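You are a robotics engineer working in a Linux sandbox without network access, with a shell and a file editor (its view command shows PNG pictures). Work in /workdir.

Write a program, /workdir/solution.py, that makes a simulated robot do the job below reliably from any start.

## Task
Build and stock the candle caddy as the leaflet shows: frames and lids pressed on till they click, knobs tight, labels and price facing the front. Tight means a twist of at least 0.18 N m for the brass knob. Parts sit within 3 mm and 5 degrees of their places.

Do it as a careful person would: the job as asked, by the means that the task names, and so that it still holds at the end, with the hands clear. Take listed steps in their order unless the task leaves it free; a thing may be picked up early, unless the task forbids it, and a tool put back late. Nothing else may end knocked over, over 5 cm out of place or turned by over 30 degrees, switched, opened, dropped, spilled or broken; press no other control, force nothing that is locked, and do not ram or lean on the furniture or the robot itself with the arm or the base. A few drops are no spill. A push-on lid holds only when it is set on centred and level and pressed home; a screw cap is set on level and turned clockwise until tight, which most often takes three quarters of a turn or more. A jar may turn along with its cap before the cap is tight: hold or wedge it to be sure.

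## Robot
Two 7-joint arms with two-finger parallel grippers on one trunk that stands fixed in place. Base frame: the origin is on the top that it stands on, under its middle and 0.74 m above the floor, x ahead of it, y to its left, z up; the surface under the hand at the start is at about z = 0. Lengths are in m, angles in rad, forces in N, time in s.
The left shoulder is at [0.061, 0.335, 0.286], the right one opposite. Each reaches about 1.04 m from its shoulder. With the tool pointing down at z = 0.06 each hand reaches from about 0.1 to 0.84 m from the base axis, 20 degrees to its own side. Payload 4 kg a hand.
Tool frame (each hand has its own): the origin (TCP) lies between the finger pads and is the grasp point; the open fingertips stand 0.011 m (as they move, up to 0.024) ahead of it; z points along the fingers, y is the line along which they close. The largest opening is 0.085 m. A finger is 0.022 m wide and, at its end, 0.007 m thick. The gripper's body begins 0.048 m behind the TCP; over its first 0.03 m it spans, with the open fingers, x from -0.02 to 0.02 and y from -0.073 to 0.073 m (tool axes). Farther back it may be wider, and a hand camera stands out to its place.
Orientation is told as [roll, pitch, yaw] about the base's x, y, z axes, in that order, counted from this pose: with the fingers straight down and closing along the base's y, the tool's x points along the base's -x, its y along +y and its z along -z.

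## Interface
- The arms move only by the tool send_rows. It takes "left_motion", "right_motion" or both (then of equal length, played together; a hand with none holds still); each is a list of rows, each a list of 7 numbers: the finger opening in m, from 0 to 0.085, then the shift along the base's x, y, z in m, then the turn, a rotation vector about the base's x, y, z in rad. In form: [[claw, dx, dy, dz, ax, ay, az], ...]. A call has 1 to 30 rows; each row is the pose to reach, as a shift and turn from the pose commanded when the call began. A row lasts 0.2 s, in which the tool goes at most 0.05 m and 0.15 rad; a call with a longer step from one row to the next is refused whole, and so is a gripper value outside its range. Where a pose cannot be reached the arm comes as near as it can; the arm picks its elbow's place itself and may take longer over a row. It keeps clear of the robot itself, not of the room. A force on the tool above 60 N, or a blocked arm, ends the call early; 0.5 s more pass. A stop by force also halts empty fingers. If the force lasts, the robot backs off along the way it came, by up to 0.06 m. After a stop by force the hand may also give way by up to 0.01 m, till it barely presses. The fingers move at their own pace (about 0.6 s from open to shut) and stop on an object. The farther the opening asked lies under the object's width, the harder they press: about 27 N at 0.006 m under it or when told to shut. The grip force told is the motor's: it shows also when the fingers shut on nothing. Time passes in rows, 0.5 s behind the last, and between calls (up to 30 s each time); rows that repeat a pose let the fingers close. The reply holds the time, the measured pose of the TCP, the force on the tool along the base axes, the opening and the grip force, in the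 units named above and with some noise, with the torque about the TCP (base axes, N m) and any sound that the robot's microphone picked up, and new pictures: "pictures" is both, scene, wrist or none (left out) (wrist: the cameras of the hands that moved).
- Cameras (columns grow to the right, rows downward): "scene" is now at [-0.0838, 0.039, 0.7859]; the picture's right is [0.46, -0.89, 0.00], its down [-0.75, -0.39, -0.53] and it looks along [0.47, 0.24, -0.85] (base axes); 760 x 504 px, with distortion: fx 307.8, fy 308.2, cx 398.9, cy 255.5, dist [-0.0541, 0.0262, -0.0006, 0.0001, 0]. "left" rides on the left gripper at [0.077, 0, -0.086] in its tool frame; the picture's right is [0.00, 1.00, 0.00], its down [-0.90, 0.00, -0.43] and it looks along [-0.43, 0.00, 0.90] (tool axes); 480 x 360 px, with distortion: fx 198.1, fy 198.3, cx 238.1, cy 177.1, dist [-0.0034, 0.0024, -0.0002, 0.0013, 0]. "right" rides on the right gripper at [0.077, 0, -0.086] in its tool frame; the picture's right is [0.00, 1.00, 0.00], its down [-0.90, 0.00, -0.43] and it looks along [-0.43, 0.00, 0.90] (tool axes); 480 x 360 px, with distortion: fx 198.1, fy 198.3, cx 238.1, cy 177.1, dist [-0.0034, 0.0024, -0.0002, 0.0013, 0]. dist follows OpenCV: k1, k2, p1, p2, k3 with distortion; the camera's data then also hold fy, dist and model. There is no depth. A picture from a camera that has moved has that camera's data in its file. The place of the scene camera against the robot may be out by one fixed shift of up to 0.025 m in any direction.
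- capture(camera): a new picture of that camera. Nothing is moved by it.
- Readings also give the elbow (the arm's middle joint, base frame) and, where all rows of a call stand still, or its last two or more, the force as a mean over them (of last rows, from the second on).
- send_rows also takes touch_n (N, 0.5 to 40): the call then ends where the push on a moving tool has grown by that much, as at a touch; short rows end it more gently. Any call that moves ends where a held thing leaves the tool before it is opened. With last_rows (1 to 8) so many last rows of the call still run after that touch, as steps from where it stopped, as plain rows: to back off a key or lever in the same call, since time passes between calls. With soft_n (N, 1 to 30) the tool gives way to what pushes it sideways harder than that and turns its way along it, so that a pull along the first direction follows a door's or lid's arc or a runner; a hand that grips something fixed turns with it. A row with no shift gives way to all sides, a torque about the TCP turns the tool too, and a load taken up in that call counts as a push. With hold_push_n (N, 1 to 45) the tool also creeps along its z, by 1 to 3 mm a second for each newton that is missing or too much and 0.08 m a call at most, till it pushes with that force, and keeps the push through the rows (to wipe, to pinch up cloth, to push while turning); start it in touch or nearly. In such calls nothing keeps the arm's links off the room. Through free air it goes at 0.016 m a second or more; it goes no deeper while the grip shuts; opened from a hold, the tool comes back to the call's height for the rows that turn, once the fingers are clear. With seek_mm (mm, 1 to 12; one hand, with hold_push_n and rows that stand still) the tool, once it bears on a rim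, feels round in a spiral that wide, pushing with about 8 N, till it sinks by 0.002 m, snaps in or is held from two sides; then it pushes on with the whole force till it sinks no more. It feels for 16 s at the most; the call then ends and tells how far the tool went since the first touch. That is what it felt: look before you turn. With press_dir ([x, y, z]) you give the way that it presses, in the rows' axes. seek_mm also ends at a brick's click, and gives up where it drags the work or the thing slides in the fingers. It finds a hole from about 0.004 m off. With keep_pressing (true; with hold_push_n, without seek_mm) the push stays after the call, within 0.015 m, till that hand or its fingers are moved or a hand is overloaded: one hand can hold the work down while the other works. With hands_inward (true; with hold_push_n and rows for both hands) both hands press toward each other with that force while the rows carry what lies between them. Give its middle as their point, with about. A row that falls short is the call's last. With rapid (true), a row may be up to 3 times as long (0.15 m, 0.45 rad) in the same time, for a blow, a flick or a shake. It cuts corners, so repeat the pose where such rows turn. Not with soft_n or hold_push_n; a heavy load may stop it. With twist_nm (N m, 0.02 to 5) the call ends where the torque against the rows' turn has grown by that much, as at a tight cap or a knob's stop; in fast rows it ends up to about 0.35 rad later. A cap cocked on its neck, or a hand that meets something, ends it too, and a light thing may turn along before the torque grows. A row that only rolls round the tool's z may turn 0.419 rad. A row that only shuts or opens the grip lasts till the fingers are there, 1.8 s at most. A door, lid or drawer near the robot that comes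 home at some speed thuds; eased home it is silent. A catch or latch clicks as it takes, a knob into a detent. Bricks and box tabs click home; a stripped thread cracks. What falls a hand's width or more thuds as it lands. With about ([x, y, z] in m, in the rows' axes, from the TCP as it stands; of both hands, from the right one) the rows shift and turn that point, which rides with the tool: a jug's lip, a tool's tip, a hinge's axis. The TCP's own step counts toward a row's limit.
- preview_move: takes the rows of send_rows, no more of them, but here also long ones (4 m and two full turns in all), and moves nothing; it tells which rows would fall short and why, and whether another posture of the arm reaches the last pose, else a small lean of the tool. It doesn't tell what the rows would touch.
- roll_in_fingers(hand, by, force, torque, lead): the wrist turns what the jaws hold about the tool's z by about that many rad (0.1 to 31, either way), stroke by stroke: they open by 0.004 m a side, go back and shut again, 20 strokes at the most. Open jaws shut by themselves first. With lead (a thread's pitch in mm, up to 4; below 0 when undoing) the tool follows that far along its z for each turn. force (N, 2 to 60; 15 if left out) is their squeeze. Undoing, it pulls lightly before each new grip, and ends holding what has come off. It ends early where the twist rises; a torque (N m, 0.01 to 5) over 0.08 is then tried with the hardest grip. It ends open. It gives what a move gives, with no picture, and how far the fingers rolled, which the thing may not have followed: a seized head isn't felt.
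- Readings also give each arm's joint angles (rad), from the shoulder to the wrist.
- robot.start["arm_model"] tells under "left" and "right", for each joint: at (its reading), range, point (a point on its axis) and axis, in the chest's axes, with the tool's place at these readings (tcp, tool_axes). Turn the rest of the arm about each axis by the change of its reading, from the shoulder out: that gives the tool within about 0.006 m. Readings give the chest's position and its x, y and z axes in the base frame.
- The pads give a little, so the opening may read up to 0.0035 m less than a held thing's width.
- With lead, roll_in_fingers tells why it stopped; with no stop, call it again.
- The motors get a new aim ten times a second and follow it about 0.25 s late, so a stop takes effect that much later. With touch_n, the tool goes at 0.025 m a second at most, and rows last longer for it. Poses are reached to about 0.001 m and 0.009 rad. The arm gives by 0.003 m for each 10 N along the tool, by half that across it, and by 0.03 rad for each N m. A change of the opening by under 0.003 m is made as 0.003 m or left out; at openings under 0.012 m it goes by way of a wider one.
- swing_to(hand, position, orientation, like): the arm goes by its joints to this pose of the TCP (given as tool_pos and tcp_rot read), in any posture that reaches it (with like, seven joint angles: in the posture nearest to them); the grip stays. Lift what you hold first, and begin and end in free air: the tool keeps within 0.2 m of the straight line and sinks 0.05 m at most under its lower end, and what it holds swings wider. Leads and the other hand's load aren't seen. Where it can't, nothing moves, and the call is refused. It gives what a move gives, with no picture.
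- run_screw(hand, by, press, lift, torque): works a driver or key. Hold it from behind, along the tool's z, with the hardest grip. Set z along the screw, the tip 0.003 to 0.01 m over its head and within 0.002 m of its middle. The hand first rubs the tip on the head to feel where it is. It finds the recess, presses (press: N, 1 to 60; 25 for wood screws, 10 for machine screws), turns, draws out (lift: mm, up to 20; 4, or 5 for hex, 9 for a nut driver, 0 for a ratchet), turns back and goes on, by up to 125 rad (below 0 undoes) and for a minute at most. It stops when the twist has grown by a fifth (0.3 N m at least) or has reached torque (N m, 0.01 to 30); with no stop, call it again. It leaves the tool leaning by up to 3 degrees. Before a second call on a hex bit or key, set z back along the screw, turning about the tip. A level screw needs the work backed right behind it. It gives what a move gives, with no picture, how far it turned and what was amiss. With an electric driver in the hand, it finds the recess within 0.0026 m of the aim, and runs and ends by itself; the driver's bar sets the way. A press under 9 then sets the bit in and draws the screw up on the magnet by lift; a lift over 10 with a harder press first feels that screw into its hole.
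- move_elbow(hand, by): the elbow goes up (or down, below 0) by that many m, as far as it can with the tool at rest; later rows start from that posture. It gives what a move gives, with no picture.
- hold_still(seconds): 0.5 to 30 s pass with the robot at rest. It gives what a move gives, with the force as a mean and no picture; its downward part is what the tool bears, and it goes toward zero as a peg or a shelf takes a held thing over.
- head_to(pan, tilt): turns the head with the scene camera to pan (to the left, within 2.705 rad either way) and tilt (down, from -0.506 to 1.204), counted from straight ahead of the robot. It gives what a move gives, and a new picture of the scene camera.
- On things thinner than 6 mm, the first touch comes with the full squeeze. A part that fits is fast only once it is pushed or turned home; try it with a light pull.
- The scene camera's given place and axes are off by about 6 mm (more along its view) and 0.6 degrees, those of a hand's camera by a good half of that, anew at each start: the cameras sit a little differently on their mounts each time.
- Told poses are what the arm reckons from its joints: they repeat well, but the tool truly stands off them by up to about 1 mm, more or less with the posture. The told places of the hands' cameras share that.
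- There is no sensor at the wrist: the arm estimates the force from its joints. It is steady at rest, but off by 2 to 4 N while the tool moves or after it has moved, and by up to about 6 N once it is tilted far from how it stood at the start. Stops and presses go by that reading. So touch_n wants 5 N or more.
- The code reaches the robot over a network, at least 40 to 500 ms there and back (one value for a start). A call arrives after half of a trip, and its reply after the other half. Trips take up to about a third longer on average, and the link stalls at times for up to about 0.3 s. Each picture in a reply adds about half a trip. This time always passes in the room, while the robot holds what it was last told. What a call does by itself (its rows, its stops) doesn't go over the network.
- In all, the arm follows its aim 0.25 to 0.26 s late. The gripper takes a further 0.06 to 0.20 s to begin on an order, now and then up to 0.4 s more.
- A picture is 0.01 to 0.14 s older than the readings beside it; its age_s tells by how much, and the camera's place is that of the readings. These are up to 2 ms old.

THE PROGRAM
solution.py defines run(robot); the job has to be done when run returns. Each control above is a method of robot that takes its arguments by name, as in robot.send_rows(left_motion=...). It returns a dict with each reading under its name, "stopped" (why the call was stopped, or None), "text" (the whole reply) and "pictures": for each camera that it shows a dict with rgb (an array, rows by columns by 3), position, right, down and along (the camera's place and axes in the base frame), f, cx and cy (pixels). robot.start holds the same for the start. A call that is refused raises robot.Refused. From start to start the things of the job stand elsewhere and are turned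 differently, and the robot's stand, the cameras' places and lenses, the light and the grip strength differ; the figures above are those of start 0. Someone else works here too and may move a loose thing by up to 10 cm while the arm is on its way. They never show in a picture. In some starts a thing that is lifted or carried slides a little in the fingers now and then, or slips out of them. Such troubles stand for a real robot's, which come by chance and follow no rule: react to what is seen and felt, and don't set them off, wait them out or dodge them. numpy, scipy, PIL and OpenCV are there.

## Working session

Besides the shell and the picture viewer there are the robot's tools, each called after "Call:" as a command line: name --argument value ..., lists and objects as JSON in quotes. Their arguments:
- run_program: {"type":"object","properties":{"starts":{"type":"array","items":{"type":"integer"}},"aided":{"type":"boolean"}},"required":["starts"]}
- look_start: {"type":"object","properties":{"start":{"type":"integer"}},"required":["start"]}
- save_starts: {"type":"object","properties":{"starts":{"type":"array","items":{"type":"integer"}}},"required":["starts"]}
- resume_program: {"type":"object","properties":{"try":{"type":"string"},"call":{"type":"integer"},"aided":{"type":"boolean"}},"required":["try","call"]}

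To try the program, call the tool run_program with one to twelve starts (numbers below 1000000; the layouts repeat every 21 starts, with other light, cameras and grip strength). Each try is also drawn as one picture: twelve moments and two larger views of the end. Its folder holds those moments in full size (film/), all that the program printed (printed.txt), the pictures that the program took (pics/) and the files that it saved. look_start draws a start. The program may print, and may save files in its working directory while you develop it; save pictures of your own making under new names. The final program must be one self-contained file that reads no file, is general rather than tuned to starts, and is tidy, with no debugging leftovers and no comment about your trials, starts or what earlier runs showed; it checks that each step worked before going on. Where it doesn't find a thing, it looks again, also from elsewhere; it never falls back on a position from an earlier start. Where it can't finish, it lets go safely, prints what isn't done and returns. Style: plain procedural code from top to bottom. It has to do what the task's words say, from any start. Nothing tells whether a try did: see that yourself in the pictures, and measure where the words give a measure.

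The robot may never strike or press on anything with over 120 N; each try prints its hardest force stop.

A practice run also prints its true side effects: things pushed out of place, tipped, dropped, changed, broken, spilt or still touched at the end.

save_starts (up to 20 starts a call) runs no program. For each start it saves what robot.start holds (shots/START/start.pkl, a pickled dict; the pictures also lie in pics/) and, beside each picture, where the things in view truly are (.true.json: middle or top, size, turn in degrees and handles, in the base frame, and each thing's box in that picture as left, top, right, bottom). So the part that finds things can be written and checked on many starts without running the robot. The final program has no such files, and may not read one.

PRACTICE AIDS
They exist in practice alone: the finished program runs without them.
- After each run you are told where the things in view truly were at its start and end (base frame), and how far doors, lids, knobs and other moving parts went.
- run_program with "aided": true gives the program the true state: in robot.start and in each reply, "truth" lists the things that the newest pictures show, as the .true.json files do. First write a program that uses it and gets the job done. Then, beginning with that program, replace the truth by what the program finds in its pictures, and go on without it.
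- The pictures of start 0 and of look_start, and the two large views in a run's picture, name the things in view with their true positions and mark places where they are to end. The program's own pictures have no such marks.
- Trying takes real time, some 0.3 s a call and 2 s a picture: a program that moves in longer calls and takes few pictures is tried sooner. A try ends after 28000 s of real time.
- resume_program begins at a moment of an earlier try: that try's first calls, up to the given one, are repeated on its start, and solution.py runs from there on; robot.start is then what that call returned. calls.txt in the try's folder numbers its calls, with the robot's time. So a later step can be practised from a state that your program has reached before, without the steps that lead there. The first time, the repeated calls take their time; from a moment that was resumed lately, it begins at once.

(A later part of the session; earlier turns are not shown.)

```bash
cd /workdir && cat src/60_plan.py src/70_handle.py
```

```text
# ---------------------------------------------------------------- choosing hand and grip

# How a kind of part is handled:
#   spots       points between the pads, the best first; lowest: the height down to which the fingers reach
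#   middle      the height at which it is held when it has fallen over
#   width       between the pads; heading: the camera's side; leans: of the hand, the best first
#   directions  in how many the grip can be turned round the part; even: whether the part fits in each of them
#   lift        from this far above, the part is looked at and taken; hover: the same for its seat
#   entry       this far above its seat the part first meets it; depth: once below this, it is in
Handling = namedtuple("Handling", "spots lowest middle width heading leans directions even lift hover entry depth")
LEANS = (0, -0.2, 0.2, -0.4, 0.4, -0.6, 0.6)
HANDLING = {
    "candle": Handling([(0, 0, 0.046)], 0.031, 0.038, 0.047, -PI / 2, LEANS, 24, False, 0.06, 0.04, 0.008, 0.004),
    "lid": Handling([(0, 0, 0.012)], 0.0045, 0.0115, 0.0485, 0, LEANS[:5], 16, True, 0.07, 0.035, 0.006, 0.0034),
    "frame": Handling([(0, 0, 0.2)], 0.186, 0.14, 0.016, 0, LEANS[:5], 2, True, 0.085, 0.05, 0.024, 0.012),
    "tier": Handling([(0, 0, 0.023)], 0.006, 0.012, 0.0595, 0, LEANS[:5], 2, True, 0.13, 0.16, 0.135, 0.01),
    "bar": Handling([(x, 0, 0.009) for x in (0.05, 0.085, -0.11, 0.12)], 0.002, 0.008, 0.022, 0, LEANS, 2, True,
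                    0.08, 0.06, 0.028, 0.008),
    "knob": Handling([(0, 0, 0.012)], 0.0045, 0.011, 0.0255, 0, LEANS[:1], 16, True, 0.07, 0.035, 0.0065, 0.003),
    "sign": Handling([(0, -0.006, 0.021)], 0.0125, 0.015, 0.06, -PI / 2, (0.3, 0.2, 0.4, 0.55), 1, False,
                     0.07, 0.045, 0.01, 0.005),
    "stand": Handling([(0, 0, 0.011)], 0.005, 0.009, 0.04, 0, LEANS[:5], 2, False, 0.07, 0.05, 0.002, 0.003)}
SPARE = 0.016                          # the fingers open this much wider than what they take
SQUEEZE = 0.0075                       # and are told to shut this much narrower
SKIM = 0.001                           # the fingertips stay this far over the table


def handling_of(thing):
    return HANDLING[family(thing["kind"])]


def grips_for(thing, goal):
    """Tool poses in a part's frame with which it can be taken and set at goal: (effort, the grip in each direction)."""
    how = handling_of(thing)
    tipped = is_tipped(thing["pose"], goal)
    spots, leans = ([(0, 0, how.middle)], np.linspace(-2.5, 2.5, 36)) if tipped else (how.spots, how.leans)
    spins = [frame(axes=turn(z=direction)) for direction in around(max(how.directions, 2 * tipped))]
    for (rank, point), lean in product(enumerate(spots), leans):
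        grips = [spin @ pointing(point, how.heading, lean) for spin in spins]
        if tipped:
            ends = [min((pose @ grip for grip in grips), key=lambda end: end[2, 2]) for pose in (thing["pose"], goal)]
            effort = 4 + 4 * max(end[2, 2] for end in ends)
            past = min(0.008, *((end[2, 3] - SKIM - 0.011 * abs(end[2, 0])) / max(-end[2, 2], 0.1) for end in ends))
        else:
            effort = rank + 2 * abs(lean - leans[0])
            past = (point[2] - how.lowest - 0.011 * abs(np.sin(lean))) / np.cos(lean)
        if effort < 2.05 or not tipped:
            yield effort, [grip @ frame((0, 0, past - tip_of(how.width))) for grip in grips]


def strain(hand, pose, lift, solids, points):
    """How awkward it is for a hand to come down to a pose from lift above it; infinite if it can't."""
    low, high = (posture(hand, above(pose, height)) for height in (0, lift))
    if low is None or high is None or abs(pose[2, 1]) > 0.2 or over_table(solids, pose) < SKIM / 2:
        return np.inf
    room = min(clearance(solids, above(pose, height), points) for height in (0, lift / 2, lift))
    folds = np.array([low[3], high[3]])
    return (np.inf if room < 0.0005 else 0) + 120 * max(0, 0.01 - room) + 2 * max(0, abs(low[6]) - 2.3) \
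        + 4 * np.maximum(0, np.maximum(0.75 - folds, folds - 2.35)).max()


def plan(thing, goal):
    """The easiest way to bring a thing to goal: effort, hand, its pose at the thing and its grip at goal. Or None."""
    how, points = handling_of(thing), obstacles(thing)
    solids = hand_solids(how.width + SPARE)
    round_about = [points[np.linalg.norm(points[:, :2] - pose[:2, 3], axis=1) < 0.32] for pose in (thing["pose"], goal)]
    whim = np.random.default_rng(state["mishaps"])     # after mishaps, other ways get their turn
    best = {"effort": np.inf}
    for hand in HANDS:
        for effort, grips in grips_for(thing, goal):
            effort += 0.8 * (hand in state["parked"]) + 0.4 * (hand == "right")
            luck = whim.uniform(0, 0.3 * state["mishaps"], len(grips))
            if effort >= best["effort"]:
                continue
            take, leave = (np.array([strain(hand, pose @ grip, lift, solids, some) for grip in grips])
                           for pose, lift, some in zip((thing["pose"], goal), (how.lift, how.hover), round_about))
            if thing.get("front"):
                take += np.minimum(np.abs(wrap(around(len(grips)))), 1) ** 2 * 1.5     # keep the label in view
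            first, second = (np.array([(0 if angles is None else angles[6]) for angles in (
                posture(hand, pose @ grip) for grip in grips)]) for pose in (thing["pose"], goal))
            take += luck + 0.15 * np.abs(first - reading(hand, "joint angles")[6])
            totals = effort + take[:, None] + leave + 0.1 * np.abs(first[:, None] - second)
            totals[~(how.even | np.eye(len(grips), dtype=bool))] = np.inf
            i, j = np.unravel_index(totals.argmin(), totals.shape)
            if totals[i, j] < best["effort"] and route(
                    hand, above(thing["pose"] @ grips[i], how.lift), above(goal @ grips[j], how.hover),
                    {"thing": thing, "held": inverse(grips[i]), "width": how.width}):
                best = {"effort": totals[i, j], "hand": hand, "grasp": thing["pose"] @ grips[i], "grip": grips[j]}
    return best if "hand" in best else None


def effort_of(thing, goal):
    way = plan(thing, goal)
    return way["effort"] if way else np.inf


def room_beside(pose):
    """How far a place lies from the line between the caddy's frames."""
    x, y, _ = np.abs(apply(inverse(state["base"]["pose"]), pose[:3, 3]))
    return np.hypot(max(0, x - POST_X), y)


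def free_places(thing, axes):
    """Free poses on the table for a thing with its axes turned so, those in easiest reach of both arms first."""
    points, box, rest = obstacles(thing), [BOUNDS[thing["kind"]]], resting(thing["kind"], axes)
    places = [place for place in GRID[::8, ::8].reshape(-1, 2) if room_beside(upright(*place, 0, 0)) > 0.125
              and cv2.pointPolygonTest(state["table"], tuple(place.tolist()), True) > 0.02]
    places.sort(key=lambda at: sum((np.linalg.norm(at - shoulder[:2]) - 0.45) ** 2 for shoulder in state["shoulder"].values()))
    for count, place in enumerate(places):
        poses = (upright(*place, 0, yaw) @ rest for yaw in around(12) * 5 + count)
        yield from islice((pose for pose in poses if clearance(box, pose, points) > 0.025), 2)


def stopover(mover, thing, goals):
    """A place to which mover can be taken so that thing, which is it or stands in it, can go on to one of the goals."""
    start, best = mover["pose"], (np.inf, None)
    for count, place in enumerate(free_places(mover, start[:3, :3])):
        effort = effort_of(mover, place)
        if effort < best[0]:
            put(mover, place)
            effort += min(effort_of(thing, goal) for goal in goals)
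            put(mover, start)
            best = min(best, (effort, place), key=lambda choice: choice[0])
        if count >= (16 if best[1] is not None else 80):
            break
    if best[1] is None:
        raise Mishap(f"no hand can bring the {thing['kind']} to its place")
    return best[1]


# ---------------------------------------------------------------- taking and setting down

NEARBY = (0.002, 0.002, FIXED, FIXED, FIXED, 0.01)
PERCHED = (0.002, 0.002, 0.003, 0.02, 0.02, 0.01)
IN_FINGERS = (0.0007, 0.0005, 0.005, 0.015, 0.04, 0.01)     # a load slides down, or swings between the pads
HIDING = ("tier", "bar", "knob")       # in the hand, these hide their seats
PROBES = [0.0013 * side * np.array([x, y, 0])
          for x, y in ((0, 0), (0, 1), (1, 0), (0, 2), (1.2, 1.2), (1.2, -1.2), (2, 0)) for side in SIDES]


def place_of(support, seat):
    return support["pose"] @ seat if support else seat


def approach(thing, goal):
    """Brings a hand over a thing, as far as need be for the thing to be seen. Returns the way it is to be taken."""
    how, hand = handling_of(thing), None
    for _ in range(4):
        way = plan(thing, goal)
        if way is None:
            break
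        if hand == way["hand"] and np.linalg.norm(turn_between(tool(hand), way["grasp"])) < 0.45:
            return way
        hand = way["hand"]
        travel(hand, above(way["grasp"], how.lift), min(OPEN, how.width + SPARE))
        if is_tipped(thing["pose"], goal):
            return way
        view = take_view(hand)
        for other in state["things"]:
            if not other["support"] and not rests_on(thing, other) and apart(other["pose"], thing["pose"]) < 0.11:
                pose = home_in(view, other, STANDING)
                put(other, other["pose"] if pose is None else pose)
        sight(view, thing)
    raise Mishap(f"the {thing['kind']} cannot be taken as it stands")


def fetch(thing, goal):
    """Takes a thing up with a grip in which it can be set down at goal."""
    how, way, tipped = handling_of(thing), approach(thing, goal), is_tipped(thing["pose"], goal)
    hand, grasp, pose = way["hand"], way["grasp"], None
    thing["pose"] = grasp @ inverse(way["grip"])       # a part that fits in several directions has no front of its own
    if not lower(hand, grasp, touch_n=TOUCH) or distance(tool(hand), grasp) < 0.003:
        settle(hand, grasp, 0.001)
        width = set_gap(hand, how.width - SQUEEZE)
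        if abs(width - how.width) < 0.003:
            pose = tool(hand) @ inverse(way["grip"]) if tipped else home_in(take_view(hand), thing, NEARBY)
    if pose is None:
        thing["lost"] = tipped
        set_gap(hand, min(OPEN, how.width + SPARE))
        rise(hand, above(grasp, how.lift)[2, 3] - tool(hand)[2, 3])
        raise Mishap(f"the fingers have missed the {thing['kind']}")
    state["load"] = {"thing": thing, "hand": hand, "held": inverse(tool(hand)) @ pose, "width": width, "tries": 0,
                     "grip": inverse(pose) @ tool(hand), "tipped": tipped,
                     "from": (thing["support"], inverse(place_of(thing["support"], np.eye(4))) @ pose)}
    thing["support"] = None
    rise(hand, how.lift)


def check_load(view):
    """Measures how the load sits in the fingers now."""
    load = state["load"]
    thing, here = load["thing"], view["tool"]
    pose = home_in(view, thing, IN_FINGERS, pointing(here[:3, 3], heading_of(here)))
    if pose is None:
        raise Mishap(f"the {thing['kind']} has shifted in the fingers")
    put(thing, pose)
    if family(thing["kind"]) == "candle":
        read_label([view], thing)
    load["held"] = inverse(here) @ thing["pose"]


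def set_down(support, seat):
    """Lowers the load into its seat on a support, or onto the table, and keeps hold of it."""
    load = state["load"]
    hand, how = load["hand"], handling_of(load["thing"])
    travel(hand, above(place_of(support, seat) @ inverse(load["held"]), how.hover))
    for probe in PROBES:
        view = take_view(hand)
        if not load["tipped"]:
            check_load(view)
        if support and load["thing"]["kind"] not in HIDING:
            sight(view, support, NEARBY, place_of(support, seat))
        goal = place_of(support, seat @ frame(probe)) @ inverse(load["held"])
        over = above(goal, how.entry + 0.004)
        landed = lower(hand, over, touch_n=TOUCH)
        if not landed:
            settle(hand, over, 0.0006, load["held"][:3, 3])
            near = above(state["aim"][hand], -how.entry)
            landed = follow(hand, line(state["aim"][hand], near, 0.02) + line(near, above(near, -0.013), 0.00105),
                            touch_n=TOUCH)
        if landed and tool(hand)[2, 3] - goal[2, 3] < (how.depth if support else 0.01):
            return
        rise(hand, goal[2, 3] + how.hover - tool(hand)[2, 3])
    raise Mishap(f"the {load['thing']['kind']} does not go into its place")


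def let_go(support, seat):
    """Opens the fingers on a load that stands in its seat, and takes the hand up."""
    load, state["load"] = state["load"], None
    thing, how = load["thing"], handling_of(load["thing"])
    put(thing, place_of(support, seat))
    thing.update(support=support, hand=load["hand"], grip=inverse(thing["pose"]) @ tool(load["hand"]))
    set_gap(load["hand"], min(OPEN, how.width + SPARE))
    rise(load["hand"], how.lift)


def put_back():
    """Returns the load to where it was taken from; by feel, if it sits too askew to be measured."""
    load = state["load"]
    hand, (support, seat) = load["hand"], load["from"]
    if load["tries"] < 3 and holding():
        set_down(support, seat)
    else:
        grasp = place_of(support, seat) @ load["grip"]
        load.update(tries=3, width=float(reading(hand, "finger_gap")), held=above(inverse(load["grip"]), 0.04))
        travel(hand, above(grasp, handling_of(load["thing"]).lift + 0.02))
        settle(hand, state["aim"][hand], 0.0006)
        glide(hand, above(grasp, -0.003), 0.003, touch_n=TOUCH)
        load["thing"]["lost"] = True
    let_go(support, seat)


def recover():
    """Sorts out what a mishap has left: a load that is gone or will not go in, and things that are lost."""
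    load = state["load"]
    if load:
        call("hold_still", seconds=0.5)
    if load and reading(load["hand"], "finger_gap") < state["gap"][load["hand"]] + 0.002:
        state["load"], thing, (support, seat) = None, load["thing"], load["from"]
        fell_back = apart(thing["pose"], place_of(support, seat)) < 0.02
        put(thing, place_of(support, seat) if fell_back else upright(*thing["pose"][:2, 3], 0, yaw_of(thing["pose"])))
        thing.update(lost=True, support=support if fell_back else None)
        rise(load["hand"], 0.05)
    elif load:
        load["tries"] += 1
        if load["tries"] > 1 or not holding():
            put_back()
    for thing in state["things"]:
        if thing.get("lost"):
            search(state["load"]["hand"] if state["load"] else "left", thing)


def persist(action, *arguments):
    """Does something, and begins it anew after a mishap."""
    points = obstacles()
    state.update(stops=[], tall=points[(points[:, 2] > 0.2) & (points[:, 0] > 0.15)])
    for state["mishaps"] in range(12):
        try:
            recover()
            return action(*arguments)
        except (Mishap, ValueError) as mishap:
            print(f"Trying again: {mishap}")
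            last = mishap
    raise last
```

```bash
cd /workdir && cat src/55_look.py src/50_find.py
```

```text
# ---------------------------------------------------------------- looking at things

ON_TABLE = {"base": 1, "tier": 1, "bar": 1, "rack": 1, "lid": 5, "stand": 1, "knob": 2,
            "green candle": 2, "brown candle": 3}
IN_HOLDERS = {"rack": [("frame", (x, 0, 0.006)) for x in (-0.045, 0.045)], "stand": [("sign", (0, 0, 0.006))]}
STANDING = (0.008, 0.008, FIXED, FIXED, FIXED, 0.1)
LEAST_AGREEMENT = 0.55
# The ways in which a dropped part may come to rest on the table.
UPRIGHT, ON_SIDE, ON_BEVEL, ON_HEAD = np.eye(3), turn(y=PI / 2), turn(y=2.34), turn(y=PI)
FALLS = {"candle": (UPRIGHT, ON_SIDE), "lid": (UPRIGHT, ON_SIDE, ON_HEAD), "frame": (ON_SIDE,),
         "knob": (UPRIGHT, ON_SIDE, ON_BEVEL, ON_HEAD), "sign": (turn(x=PI / 2), turn(x=-PI / 2)),
         "bar": (UPRIGHT, turn(x=PI / 2))}


def home_in(view, thing, spread, pivot=None):
    """Fits a thing to a view, if need be from several first guesses. Returns its pose, or None if it isn't there."""
    if pivot is None:
        pivot = middle_of(thing["kind"], thing["pose"]) if is_tipped(thing["pose"]) else thing["pose"]
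    steps = [step for step in CORNERS[:, None] * np.array(spread[:3]) * [[0.5], [1.2]] for step in step]
    steps += [sign * step for step in np.diag(spread[:3]) for sign in (-1.7, -0.8, 0.8, 1.7)]
    guesses = [np.zeros(3)]
    for step in sorted(steps, key=np.linalg.norm):
        if np.linalg.norm(guesses - step, axis=1).min() > 0.0028:
            guesses.append(step)
    results = []
    for step in guesses:
        results.append(fit([view], thing, spread, pivot, np.r_[step, 0, 0, 0]))
        if results[-1][1] > 0.93 and results[-1][2] >= 15:
            break
    pose, agreement, count = max(results, key=lambda r: r[1] * min(r[2], 30) - 100 * distance(r[0], thing["pose"]))
    return pose if agreement > LEAST_AGREEMENT and count >= 10 else None


def sight(view, thing, spread=STANDING, pivot=None):
    """Corrects a thing's pose by a view. If it isn't there, it counts as lost, or what it stands in does."""
    pose = home_in(view, thing, spread, pivot)
    if pose is None:
        thing["lost"] = not thing.get("placed")
        next(other for other in state["things"] if rests_on(thing, other) and not other["support"])["lost"] = True
        raise Mishap(f"the {thing['kind']} is not where it was")
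    put(thing, pose)


def viewpoints(hand, at, away, leans):
    """Clear tool poses, all round, from which a hand's camera sees a point."""
    target = np.array([0.077, 0, -0.086]) + away * np.array([-np.sin(0.35), 0, np.cos(0.35)])
    solids, points = moving_solids(hand, state["load"]), obstacles(state["load"] and state["load"]["thing"])
    poses = [pointing(at, heading, lean) @ frame(-target) for lean in leans for heading in around(16)]
    return [pose for pose in poses if posture(hand, pose) is not None and clearance(solids, pose, points) > 0.025]


def overviews(hand):
    """Takes views of the whole table, ring by ring, and yields all views so far after each ring."""
    views = []
    for radius, bearings in ((0.42, (1.1, 0.5, -0.1, -0.7, -1.25)), (0.27, (-1.0, -0.3, 0.4, 1.1)),
                             (0.54, (0.8, 0.2, -0.4, -1.0))):
        for bearing in bearings:
            bearing = bearing if hand == "left" else 0.7 - bearing / 2
            at = state["shoulder"][hand][:2] + radius * np.array([np.cos(bearing), np.sin(bearing)])
            travel(hand, pointing((*at, 0.4), bearing, -0.12))
            views.append(take_view(hand))
        yield views


def survey():
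    """Finds all parts, and notes what else the hands have to keep clear of."""
    for views in overviews("left"):
        found = []
        for kind, count in ON_TABLE.items():
            found += [{"kind": kind, "pose": pose, "support": None} for pose in spot(views, kind, found)[:count]]
        if len(found) == sum(ON_TABLE.values()):
            break
    else:
        raise Mishap("some parts are not to be seen")
    state["things"] = found + [{"kind": kind, "pose": holder["pose"] @ frame(at), "support": holder,
                                "holder": (holder, frame(at))}
                               for holder in found for kind, at in IN_HOLDERS.get(holder["kind"], [])]
    fence_off()


def fence_off():
    """Notes where there is surely table, and the leaflet, which leans back behind the parts beside the left arm."""
    points = np.vstack([apply(thing["pose"], SURFACES[thing["kind"]]) for thing in state["things"]])
    state["table"] = cv2.convexHull(points[:, :2].astype(np.float32))
    foot = points[points[:, 1] > 0.42, 0].min(initial=0.3) - 0.005
    leaflet = [(x, y, min(0.27, 1.6 * (foot - x))) for x in np.arange(foot, -0.1, -0.007) for y in np.arange(0.39, 0.86, 0.01)]
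    state["fixtures"] = np.vstack([state["fixtures"], leaflet])
    state["open"] = TABLE_TOP & ((GRID[..., 0] > foot - 0.03) | (GRID[..., 1] < 0.37))


def calibrate(hand, base):
    """Finds how a camera truly sits on its hand, from views of the base taken all round."""
    poses = [pose for side in SIDES
             for pose in viewpoints(hand, apply(base["pose"], (0.07 * side, 0, 0.025)), 0.24, (0, -0.4, 0.4))]
    chosen = poses[:1]
    while 0 < len(chosen) < 8:
        chosen.append(max(poses, key=lambda pose: min(np.linalg.norm((pose - other)[:3] * (1, 1, 3, 8))
                                                      for other in chosen)))
    views = []
    for pose in sorted(chosen, key=lambda pose: posture(hand, pose)[6]):
        travel(hand, pose)
        views.append(take_view(hand))
    places = [home_in(view, base, (0.008, 0.008, 0.004, 0.01, 0.01, 0.1)) for view in views]
    change, agreement = np.zeros(12), [0, 0]
    for reach in (2, 5, 3, 2) if sum(place is not None for place in places) >= 3 else ():
        edges = [(view, find_edges(view, expected_edges(view, SHAPES["base"], place, surroundings(view, base)), reach))
                 for view, place in zip(views, places) if place is not None]

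        def misfits(c):
            return [misses(view, some, base["pose"] @ nudge(c[6:]), SWELL, view["told"] @ nudge(c[:6]))[some["found"]]
                    for view, some in edges]

        for scale in (4, 1):
            change = solve(lambda c: np.concatenate(misfits(c)), change,
                           np.r_[[0.004] * 3, [0.008] * 3, 0.01, 0.01, FIXED, FIXED, FIXED, 0.1], scale * reach / 6, 400)
        agreement = [np.mean(np.abs(misfit) < 0.8) for misfit in misfits(change)]
        views = [dict(view, camera=view["told"] @ nudge(change[:6])) for view in views]
        places = [base["pose"] @ nudge(change[6:])] * len(views)
    if sorted(agreement)[1] < 0.7:
        base["lost"] = True
        raise Mishap(f"the {hand} camera's views of the base do not agree")
    state["mount"][hand] = nudge(change[:6])
    put(base, places[0])


def views_round(hand, at, away, leans):
    """Takes views of a point from three sides, and yields all views so far after each."""
    views, first = [], heading_of(tool(hand))
    for side in (0, 2.1, -2.1):
        poses = viewpoints(hand, at, away, leans)
        poses = [pose for pose in poses if all(abs(wrap(heading_of(pose) - heading_of(view["tool"]))) > 0.6 for view in views)]
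        if poses:
            travel(hand, min(poses, key=lambda pose: abs(wrap(heading_of(pose) - first - side))))
            views.append(take_view(hand))
            yield views


def mouth_on_top(views, candle):
    """The pose of a lying candle, turned so that its top is the end that the views show dark."""
    x, y = np.meshgrid(*[np.linspace(-0.013, 0.013, 7)] * 2)
    darker = 0
    for view, side in product(views, SIDES):
        colours, weights = colours_at(view, candle, np.dstack([x, y, 0 * x + 0.031 * (1 + side)]), np.array([0, 0, side]))
        darker += side * (weights * (0.26 - colours.mean(2))).sum()
    return candle["pose"] if darker > 0 else candle["pose"] @ frame((0, 0, 0.062), turn(x=PI))


def examine(hand, thing, guesses):
    """Looks closely at the first of some guesses how a thing rests. Returns the pose that the views bear out, if any."""
    kind, results = thing["kind"], []
    place = middle_of(kind, guesses[0])
    views = max(views_round(hand, place[:3, 3], 0.22, (0.3, 0)), key=len, default=[])
    for guess in (guess for guess in guesses if apart(middle_of(kind, guess), place) < 0.03):
        middle, was = middle_of(kind, guess), thing["pose"]
        for yaw in around(1 if abs(guess[2, 2]) > 0.95 else 12 if is_round(kind) else 2):
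            thing["pose"] = middle @ frame(axes=turn(z=yaw)) @ inverse(middle) @ guess
            results += [fit(views, thing, (0.008, 0.008, FIXED, FIXED, FIXED, 0.2), middle, np.r_[step, 0, 0, 0, 0])
                        for step in 0.004 * np.array([(0, 0), (1, 0), (-1, 0), (0, 1), (0, -1)])]
        thing["pose"] = was
    pose, agreement, count = max(results, key=lambda result: result[1] ** 2 * result[2] ** 0.5)
    if family(kind) == "candle" and is_tipped(pose):       # gloss and shade blur its outline
        return mouth_on_top(views, dict(thing, pose=pose)) if agreement > 0.4 and count >= 50 else None
    return pose if agreement > 0.7 and count >= 25 else None


def search(hand, thing):
    """Finds a thing again that has been moved or dropped: first from close by, then from all over the table."""
    kind, was, tried = thing["kind"], thing["pose"], []
    known = [other for other in state["things"] if not rests_on(other, thing)]
    for views in chain(views_round(hand, (*middle_of(kind, was)[:2, 3], 0), 0.42, (0, -0.3)), overviews(hand)):
        pose = home_in(views[-1], thing, STANDING)
        if family(kind) not in FALLS:
            places = [place @ frame(axes=turn(z=flip)) for place in spot(views, kind, known)[:1]
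                      for flip in around(1 if kind == "base" else 2)]
            if pose is None:
                pose = min(places, key=lambda place: np.linalg.norm(turn_between(place, was)), default=None)
        else:
            for view in views:
                view.setdefault("known", [(SHAPES[other["kind"]], other["pose"]) for other in known])
            seen = [sighting for axes in FALLS[family(kind)] for sighting in sightings(views, kind, axes)[:3]]
            guesses = [pose] * (pose is not None) + [guess for score, guess in sorted(seen, key=lambda s: -s[0])
                                                     if score > 0.25 and colour_fits(views, kind, guess)]
            pose = None
            for first, guess in enumerate(guesses):
                if pose is None and all(apart(middle_of(kind, guess), other) > 0.02 for other in tried):
                    tried.append(middle_of(kind, guess))
                    pose = examine(hand, thing, guesses[first:])
        if pose is not None:
            put(thing, pose)
            thing.update(lost=False, front=False, support=thing["support"] if distance(pose, was) < 0.005 else None)
            return
    raise Mishap(f"the {kind} is nowhere to be seen")


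def colours_at(view, thing, points, normals):
    """The colours at a 2-d array of points on a thing, and how squarely the view shows each."""
    world, eye = apply(thing["pose"], points), view["camera"][:3, 3]
    pixels = project(view, world)
    depth = cast(view, [(SHAPES[thing["kind"]], thing["pose"])] + surroundings(view, thing), pixels)[1]
    shown = in_picture(view, pixels, 2) & (depth > np.linalg.norm(world - eye, axis=2) - 0.003)
    facing = (unit(eye - world) * (normals @ thing["pose"][:3, :3].T)).sum(2)
    return sample(view["rgb"], pixels) + 0.02, np.clip(facing - 0.15, 0, 1) * shown


def read_label(views, candle):
    """Turns a candle's pose so that its label faces -y. Returns whether the leaf on the label was measured."""
    glass, middle, foot = (0.013, 0.016, 0.057, 0.059), np.linspace(0.035, 0.049, 8), (0.024, 0.026)
    angles, heights = np.meshgrid(around(180), np.r_[glass, middle, foot])
    normals = np.dstack([np.sin(angles), -np.cos(angles), np.zeros_like(angles)])
    paper = 0                          # above zero where the label's height is untinted, and lighter than the glass
    for view in views:
        colours, weights = colours_at(view, candle, 0.0235 * normals + heights[..., None] * (0, 0, 1), normals)
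        redness, facing = np.log(colours[4:, :, 0] / colours[4:, :, 1]), weights[2:12].min(0)
        lighter = np.log(colours[4:12, :, 0].mean(0) / colours[:4, :, 0].mean(0))
        likeness = np.minimum((lighter - 0.13) / 0.08, (0.14 - np.abs(redness).min(0)) / 0.04)
        paper = paper + np.clip(likeness, -1, 1) * np.minimum(facing, 0.1)
    off = np.abs(wrap(angles[0][:, None] - angles[0]))
    direction = angles[0, np.argmax((paper * (np.clip(8 * (0.82 - off), 0, 1) + 0.05 * np.cos(off))).sum(1))]
    redness, shown, measured = redness[:8].mean(0), facing > 0, False
    for _ in range(3):
        off = wrap(angles[0] - direction)
        leaf, flanks = np.abs(off) < 0.4, (np.abs(np.abs(off) - 0.53) < 0.13) & shown
        if not flanks.any() or not shown[np.abs(off) < 0.3].all() or np.median(paper[flanks]) <= 0:
            break
        excess = np.maximum(redness - np.median(redness[flanks]) - 0.04, 0) * leaf
        measured = excess.max() > 0.08
        if measured:
            direction += (excess * off).sum() / excess.sum()
    if measured or not candle.get("front"):
        candle["pose"] = candle["pose"] @ frame(axes=turn(z=direction))
    return measured


def read_price(views, sign):
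    """Turns the sign's pose so that its slate face is at -y. Returns whether a face was seen."""
    x, z = np.meshgrid(np.linspace(-0.025, 0.025, 15), np.linspace(0.016, 0.03, 6))
    for side in SIDES:
        normals = np.dstack([0 * x, side + 0 * x, 0 * x])
        colours, weights = colours_at(views[-1], sign, np.dstack([x, 0.002 * side + 0 * x, z]), normals)
        if (weights > 0.1).mean() > 0.5:
            red, _, blue = np.median(colours[weights > 0.1], axis=0)
            if (red / blue < 1.35) != (side < 0):
                sign["pose"] = sign["pose"] @ frame(axes=turn(z=PI))
            return True
    return False


def find_front(hand, thing):
    """Looks at a candle or the sign from its likeliest front till that is known. Returns whether it is."""
    read = read_price if thing["kind"] == "sign" else read_label
    poses, views = viewpoints(hand, apply(thing["pose"], (0, 0, 0.035)), 0.21, (0.2, -0.1, -0.4)), []
    while poses and len(views) < 5:
        pose = min(poses, key=lambda pose: abs(wrap(heading_of(pose) - yaw_of(thing["pose"]) + PI / 2))
                   - 0.6 * (pose[:2, 2] @ -pose[:2, 0]))
        poses = [other for other in poses if abs(wrap(heading_of(other) - heading_of(pose))) > 0.3]
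        travel(hand, pose)
        views.append(take_view(hand))
        sight(views[-1], thing)
        if read(views, thing):
            return True
    return False

# ---------------------------------------------------------------- finding things on the table

# Mean and spread of log brightness, log red/green and log green/blue, with the table as white.
TINTS = {"table": ((-0.15, 0.0, 0.01), (0.25, 0.03, 0.05)), "floor": ((-0.2, 0.03, 0.15), (0.2, 0.03, 0.05)),
         "iron": ((-1.35, 0.07, 0.1), (0.35, 0.05, 0.08)), "brown": ((-0.95, 0.22, 0.18), (0.35, 0.07, 0.09)),
         "green": ((-0.95, -0.1, 0.13), (0.35, 0.06, 0.09)), "oak": ((-0.4, 0.19, 0.33), (0.2, 0.045, 0.06)),
         "brass": ((-0.6, 0.23, 0.85), (0.35, 0.08, 0.25)), "wax": ((-0.42, 0.09, 0.18), (0.15, 0.025, 0.035))}
# How each kind looks from above: at which height it shows its outline, in which tints, and its least score.
LOOKS = {"base": (0.0109, ("iron",), 0.55), "tier": (0.002, ("iron",), 0.55), "bar": (0.012, ("brown",), 0.45),
         "rack": (0.026, ("oak",), 0.45), "stand": (0.015, ("oak",), 0.45), "lid": (0.015, ("oak",), 0.6),
         "knob": (0.014, ("brass",), 0.4), "candle": (0.045, ("brown", "green", "wax"), 0.43),
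         "frame": (0.006, ("iron",), 0.3), "sign": (0.002, ("iron", "oak"), 0.3)}
CELL = 0.004
GRID = np.stack(np.meshgrid(np.arange(0.0, 0.74, CELL), np.arange(-0.42, 0.86, CELL)), -1)
TABLE_TOP = (np.linalg.norm(GRID, axis=2) > 0.08) & (GRID[..., 0] < 0.66)


def tints_in(view):
    """For each pixel the odds of each tint, and whether the gripper and the things known in the view leave it free."""
    if "tints" not in view:
        rgb = cv2.GaussianBlur(view["rgb"], (0, 0), 0.6) + 0.02
        features = np.log(np.stack([rgb.mean(2), rgb[..., 0] / rgb[..., 1], rgb[..., 1] / rgb[..., 2]], -1))
        odds = {name: (1 + (((features - mean) / spread) ** 2).sum(2) / 6) ** -4.5 / np.prod(spread)
                for name, (mean, spread) in TINTS.items()}
        total = sum(odds.values()) + 1
        view["tints"] = {name: (odd / total).astype(np.float32) for name, odd in odds.items()}
        rows, columns = rgb.shape[:2]
        pixels = np.stack(np.meshgrid(np.arange(2, columns, 4), np.arange(2, rows, 4)), -1)
        free = np.isinf(cast(view, [(hand_solids(view["gap"]), view["tool"])] + view.get("known", []), pixels)[1])
        view["free"] = cv2.resize(cv2.erode(free.astype(np.float32), np.ones((3, 3))), (columns, rows))
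    return view["tints"], view["free"]


def share_at(views, tints, points):
    """The share of the tints at a 2-d array of points, as the views have it together, and how well each is seen."""
    total, weights = 0, 0
    for view in views:
        odds, free = tints_in(view)
        pixels, eye = project(view, points), view["camera"][:3, 3]
        weight = (sample(free, pixels) > 0.9) * in_picture(view, pixels, 2) * (
            eye[2] / np.linalg.norm(points - eye, axis=2)) ** 4
        total, weights = total + weight * sample(sum(odds[tint] for tint in tints), pixels), weights + weight
    return (total / (weights + 1e-6)).astype(np.float32), weights


def sightings(views, kind, axes=np.eye(3)):
    """Poses at which the views show the outline of a kind with its axes turned so, each with a score, the best first."""
    height, tints, _ = LOOKS[family(kind)]
    rest, radius = resting(kind, axes), np.linalg.norm(np.abs(axes[:2]) @ BOUNDS[kind]["half"])
    height = height if axes[2, 2] > 0.5 else middle_of(kind, rest)[2, 3]
    share, weights = share_at(views, tints, np.dstack([GRID, np.full(GRID.shape[:2], height)]))
    size = int((radius + 0.02) / CELL)
    x, y = np.meshgrid(*[CELL * np.arange(-size, size + 1)] * 2)
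    beyond = gaps_to(SHAPES[kind], apply(inverse(rest), np.dstack([x, y, 0 * x + height])).reshape(-1, 3))
    inside, band = np.clip(0.3 - beyond / CELL, 0, 1), (beyond > 0.004) & (beyond < 0.016)
    pattern = (inside / inside.sum() - band / band.sum()).reshape(x.shape)
    yaws = [0.0] if is_round(kind) and abs(axes[2, 2]) > 0.5 else around(int(2 * PI * radius / 0.008))
    scores = [cv2.filter2D(share, -1, cv2.warpAffine(
        pattern, cv2.getRotationMatrix2D((size, size), -np.degrees(yaw), 1), x.shape), borderType=cv2.BORDER_CONSTANT)
        for yaw in yaws]
    score, turned = np.max(scores, 0) * (weights > 0.02) * state["open"], np.argmax(scores, 0)
    peaks = np.argwhere((score > 0.15) & (score == cv2.dilate(score, np.ones((9, 9)))))
    found = [(score[i, j], upright(*GRID[i, j], 0, yaws[turned[i, j]]) @ rest) for i, j in peaks]
    return sorted(found, key=lambda sighting: -sighting[0])


def mean_share(views, tints, pose, x, y, z):
    """The share of the tints in a box, given by its ranges in a thing's frame."""
    points = np.stack(np.meshgrid(*(np.linspace(*span, 5) for span in (x, y, z))), -1).reshape(5, -1, 3)
    share, weights = share_at(views, tints, apply(pose, points))
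    return (share * weights).sum() / (weights.sum() + 1e-6)


def colour_fits(views, kind, pose):
    """Whether a candle at a pose has the colour of a kind."""
    green, brown = (mean_share(views, (tint,), pose, (-0.018, 0.018), (-0.018, 0.018), (0.005, 0.05))
                    for tint in ("green", "brown"))
    return family(kind) != "candle" or (green > 0.6 * brown) == (kind == "green candle")


def holder_in_front(views, pose):
    """The base's pose, turned so that its sign holder is where the views show it."""
    return max((pose @ frame((0, shift, 0), turn(z=flip)) for flip in (0, PI) for shift in (-0.004, 0, 0.004)),
               key=lambda p: mean_share(views, ("iron",), p, (-0.025, 0.025), (-0.062, -0.056), (0.01, 0.016))
               - mean_share(views, ("iron",), p, (-0.025, 0.025), (0.056, 0.062), (0.01, 0.016)) - apart(p, pose))


def taken(pose, things):
    """Whether one of the things stands at a place."""
    return any(gaps_to([BOUNDS[thing["kind"]]], apply(inverse(thing["pose"]), [(*pose[:2, 3], 0.01)])) < 0.008
               for thing in things)


def spot(views, kind, known):
    """The upright sightings of a kind that none of the known things explains, the best first."""
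    poses = [pose for score, pose in sightings(views, kind)
             if score > LOOKS[family(kind)][2] and not taken(pose, known) and colour_fits(views, kind, pose)]
    return [holder_in_front(views, pose) for pose in poses] if kind == "base" else poses
```

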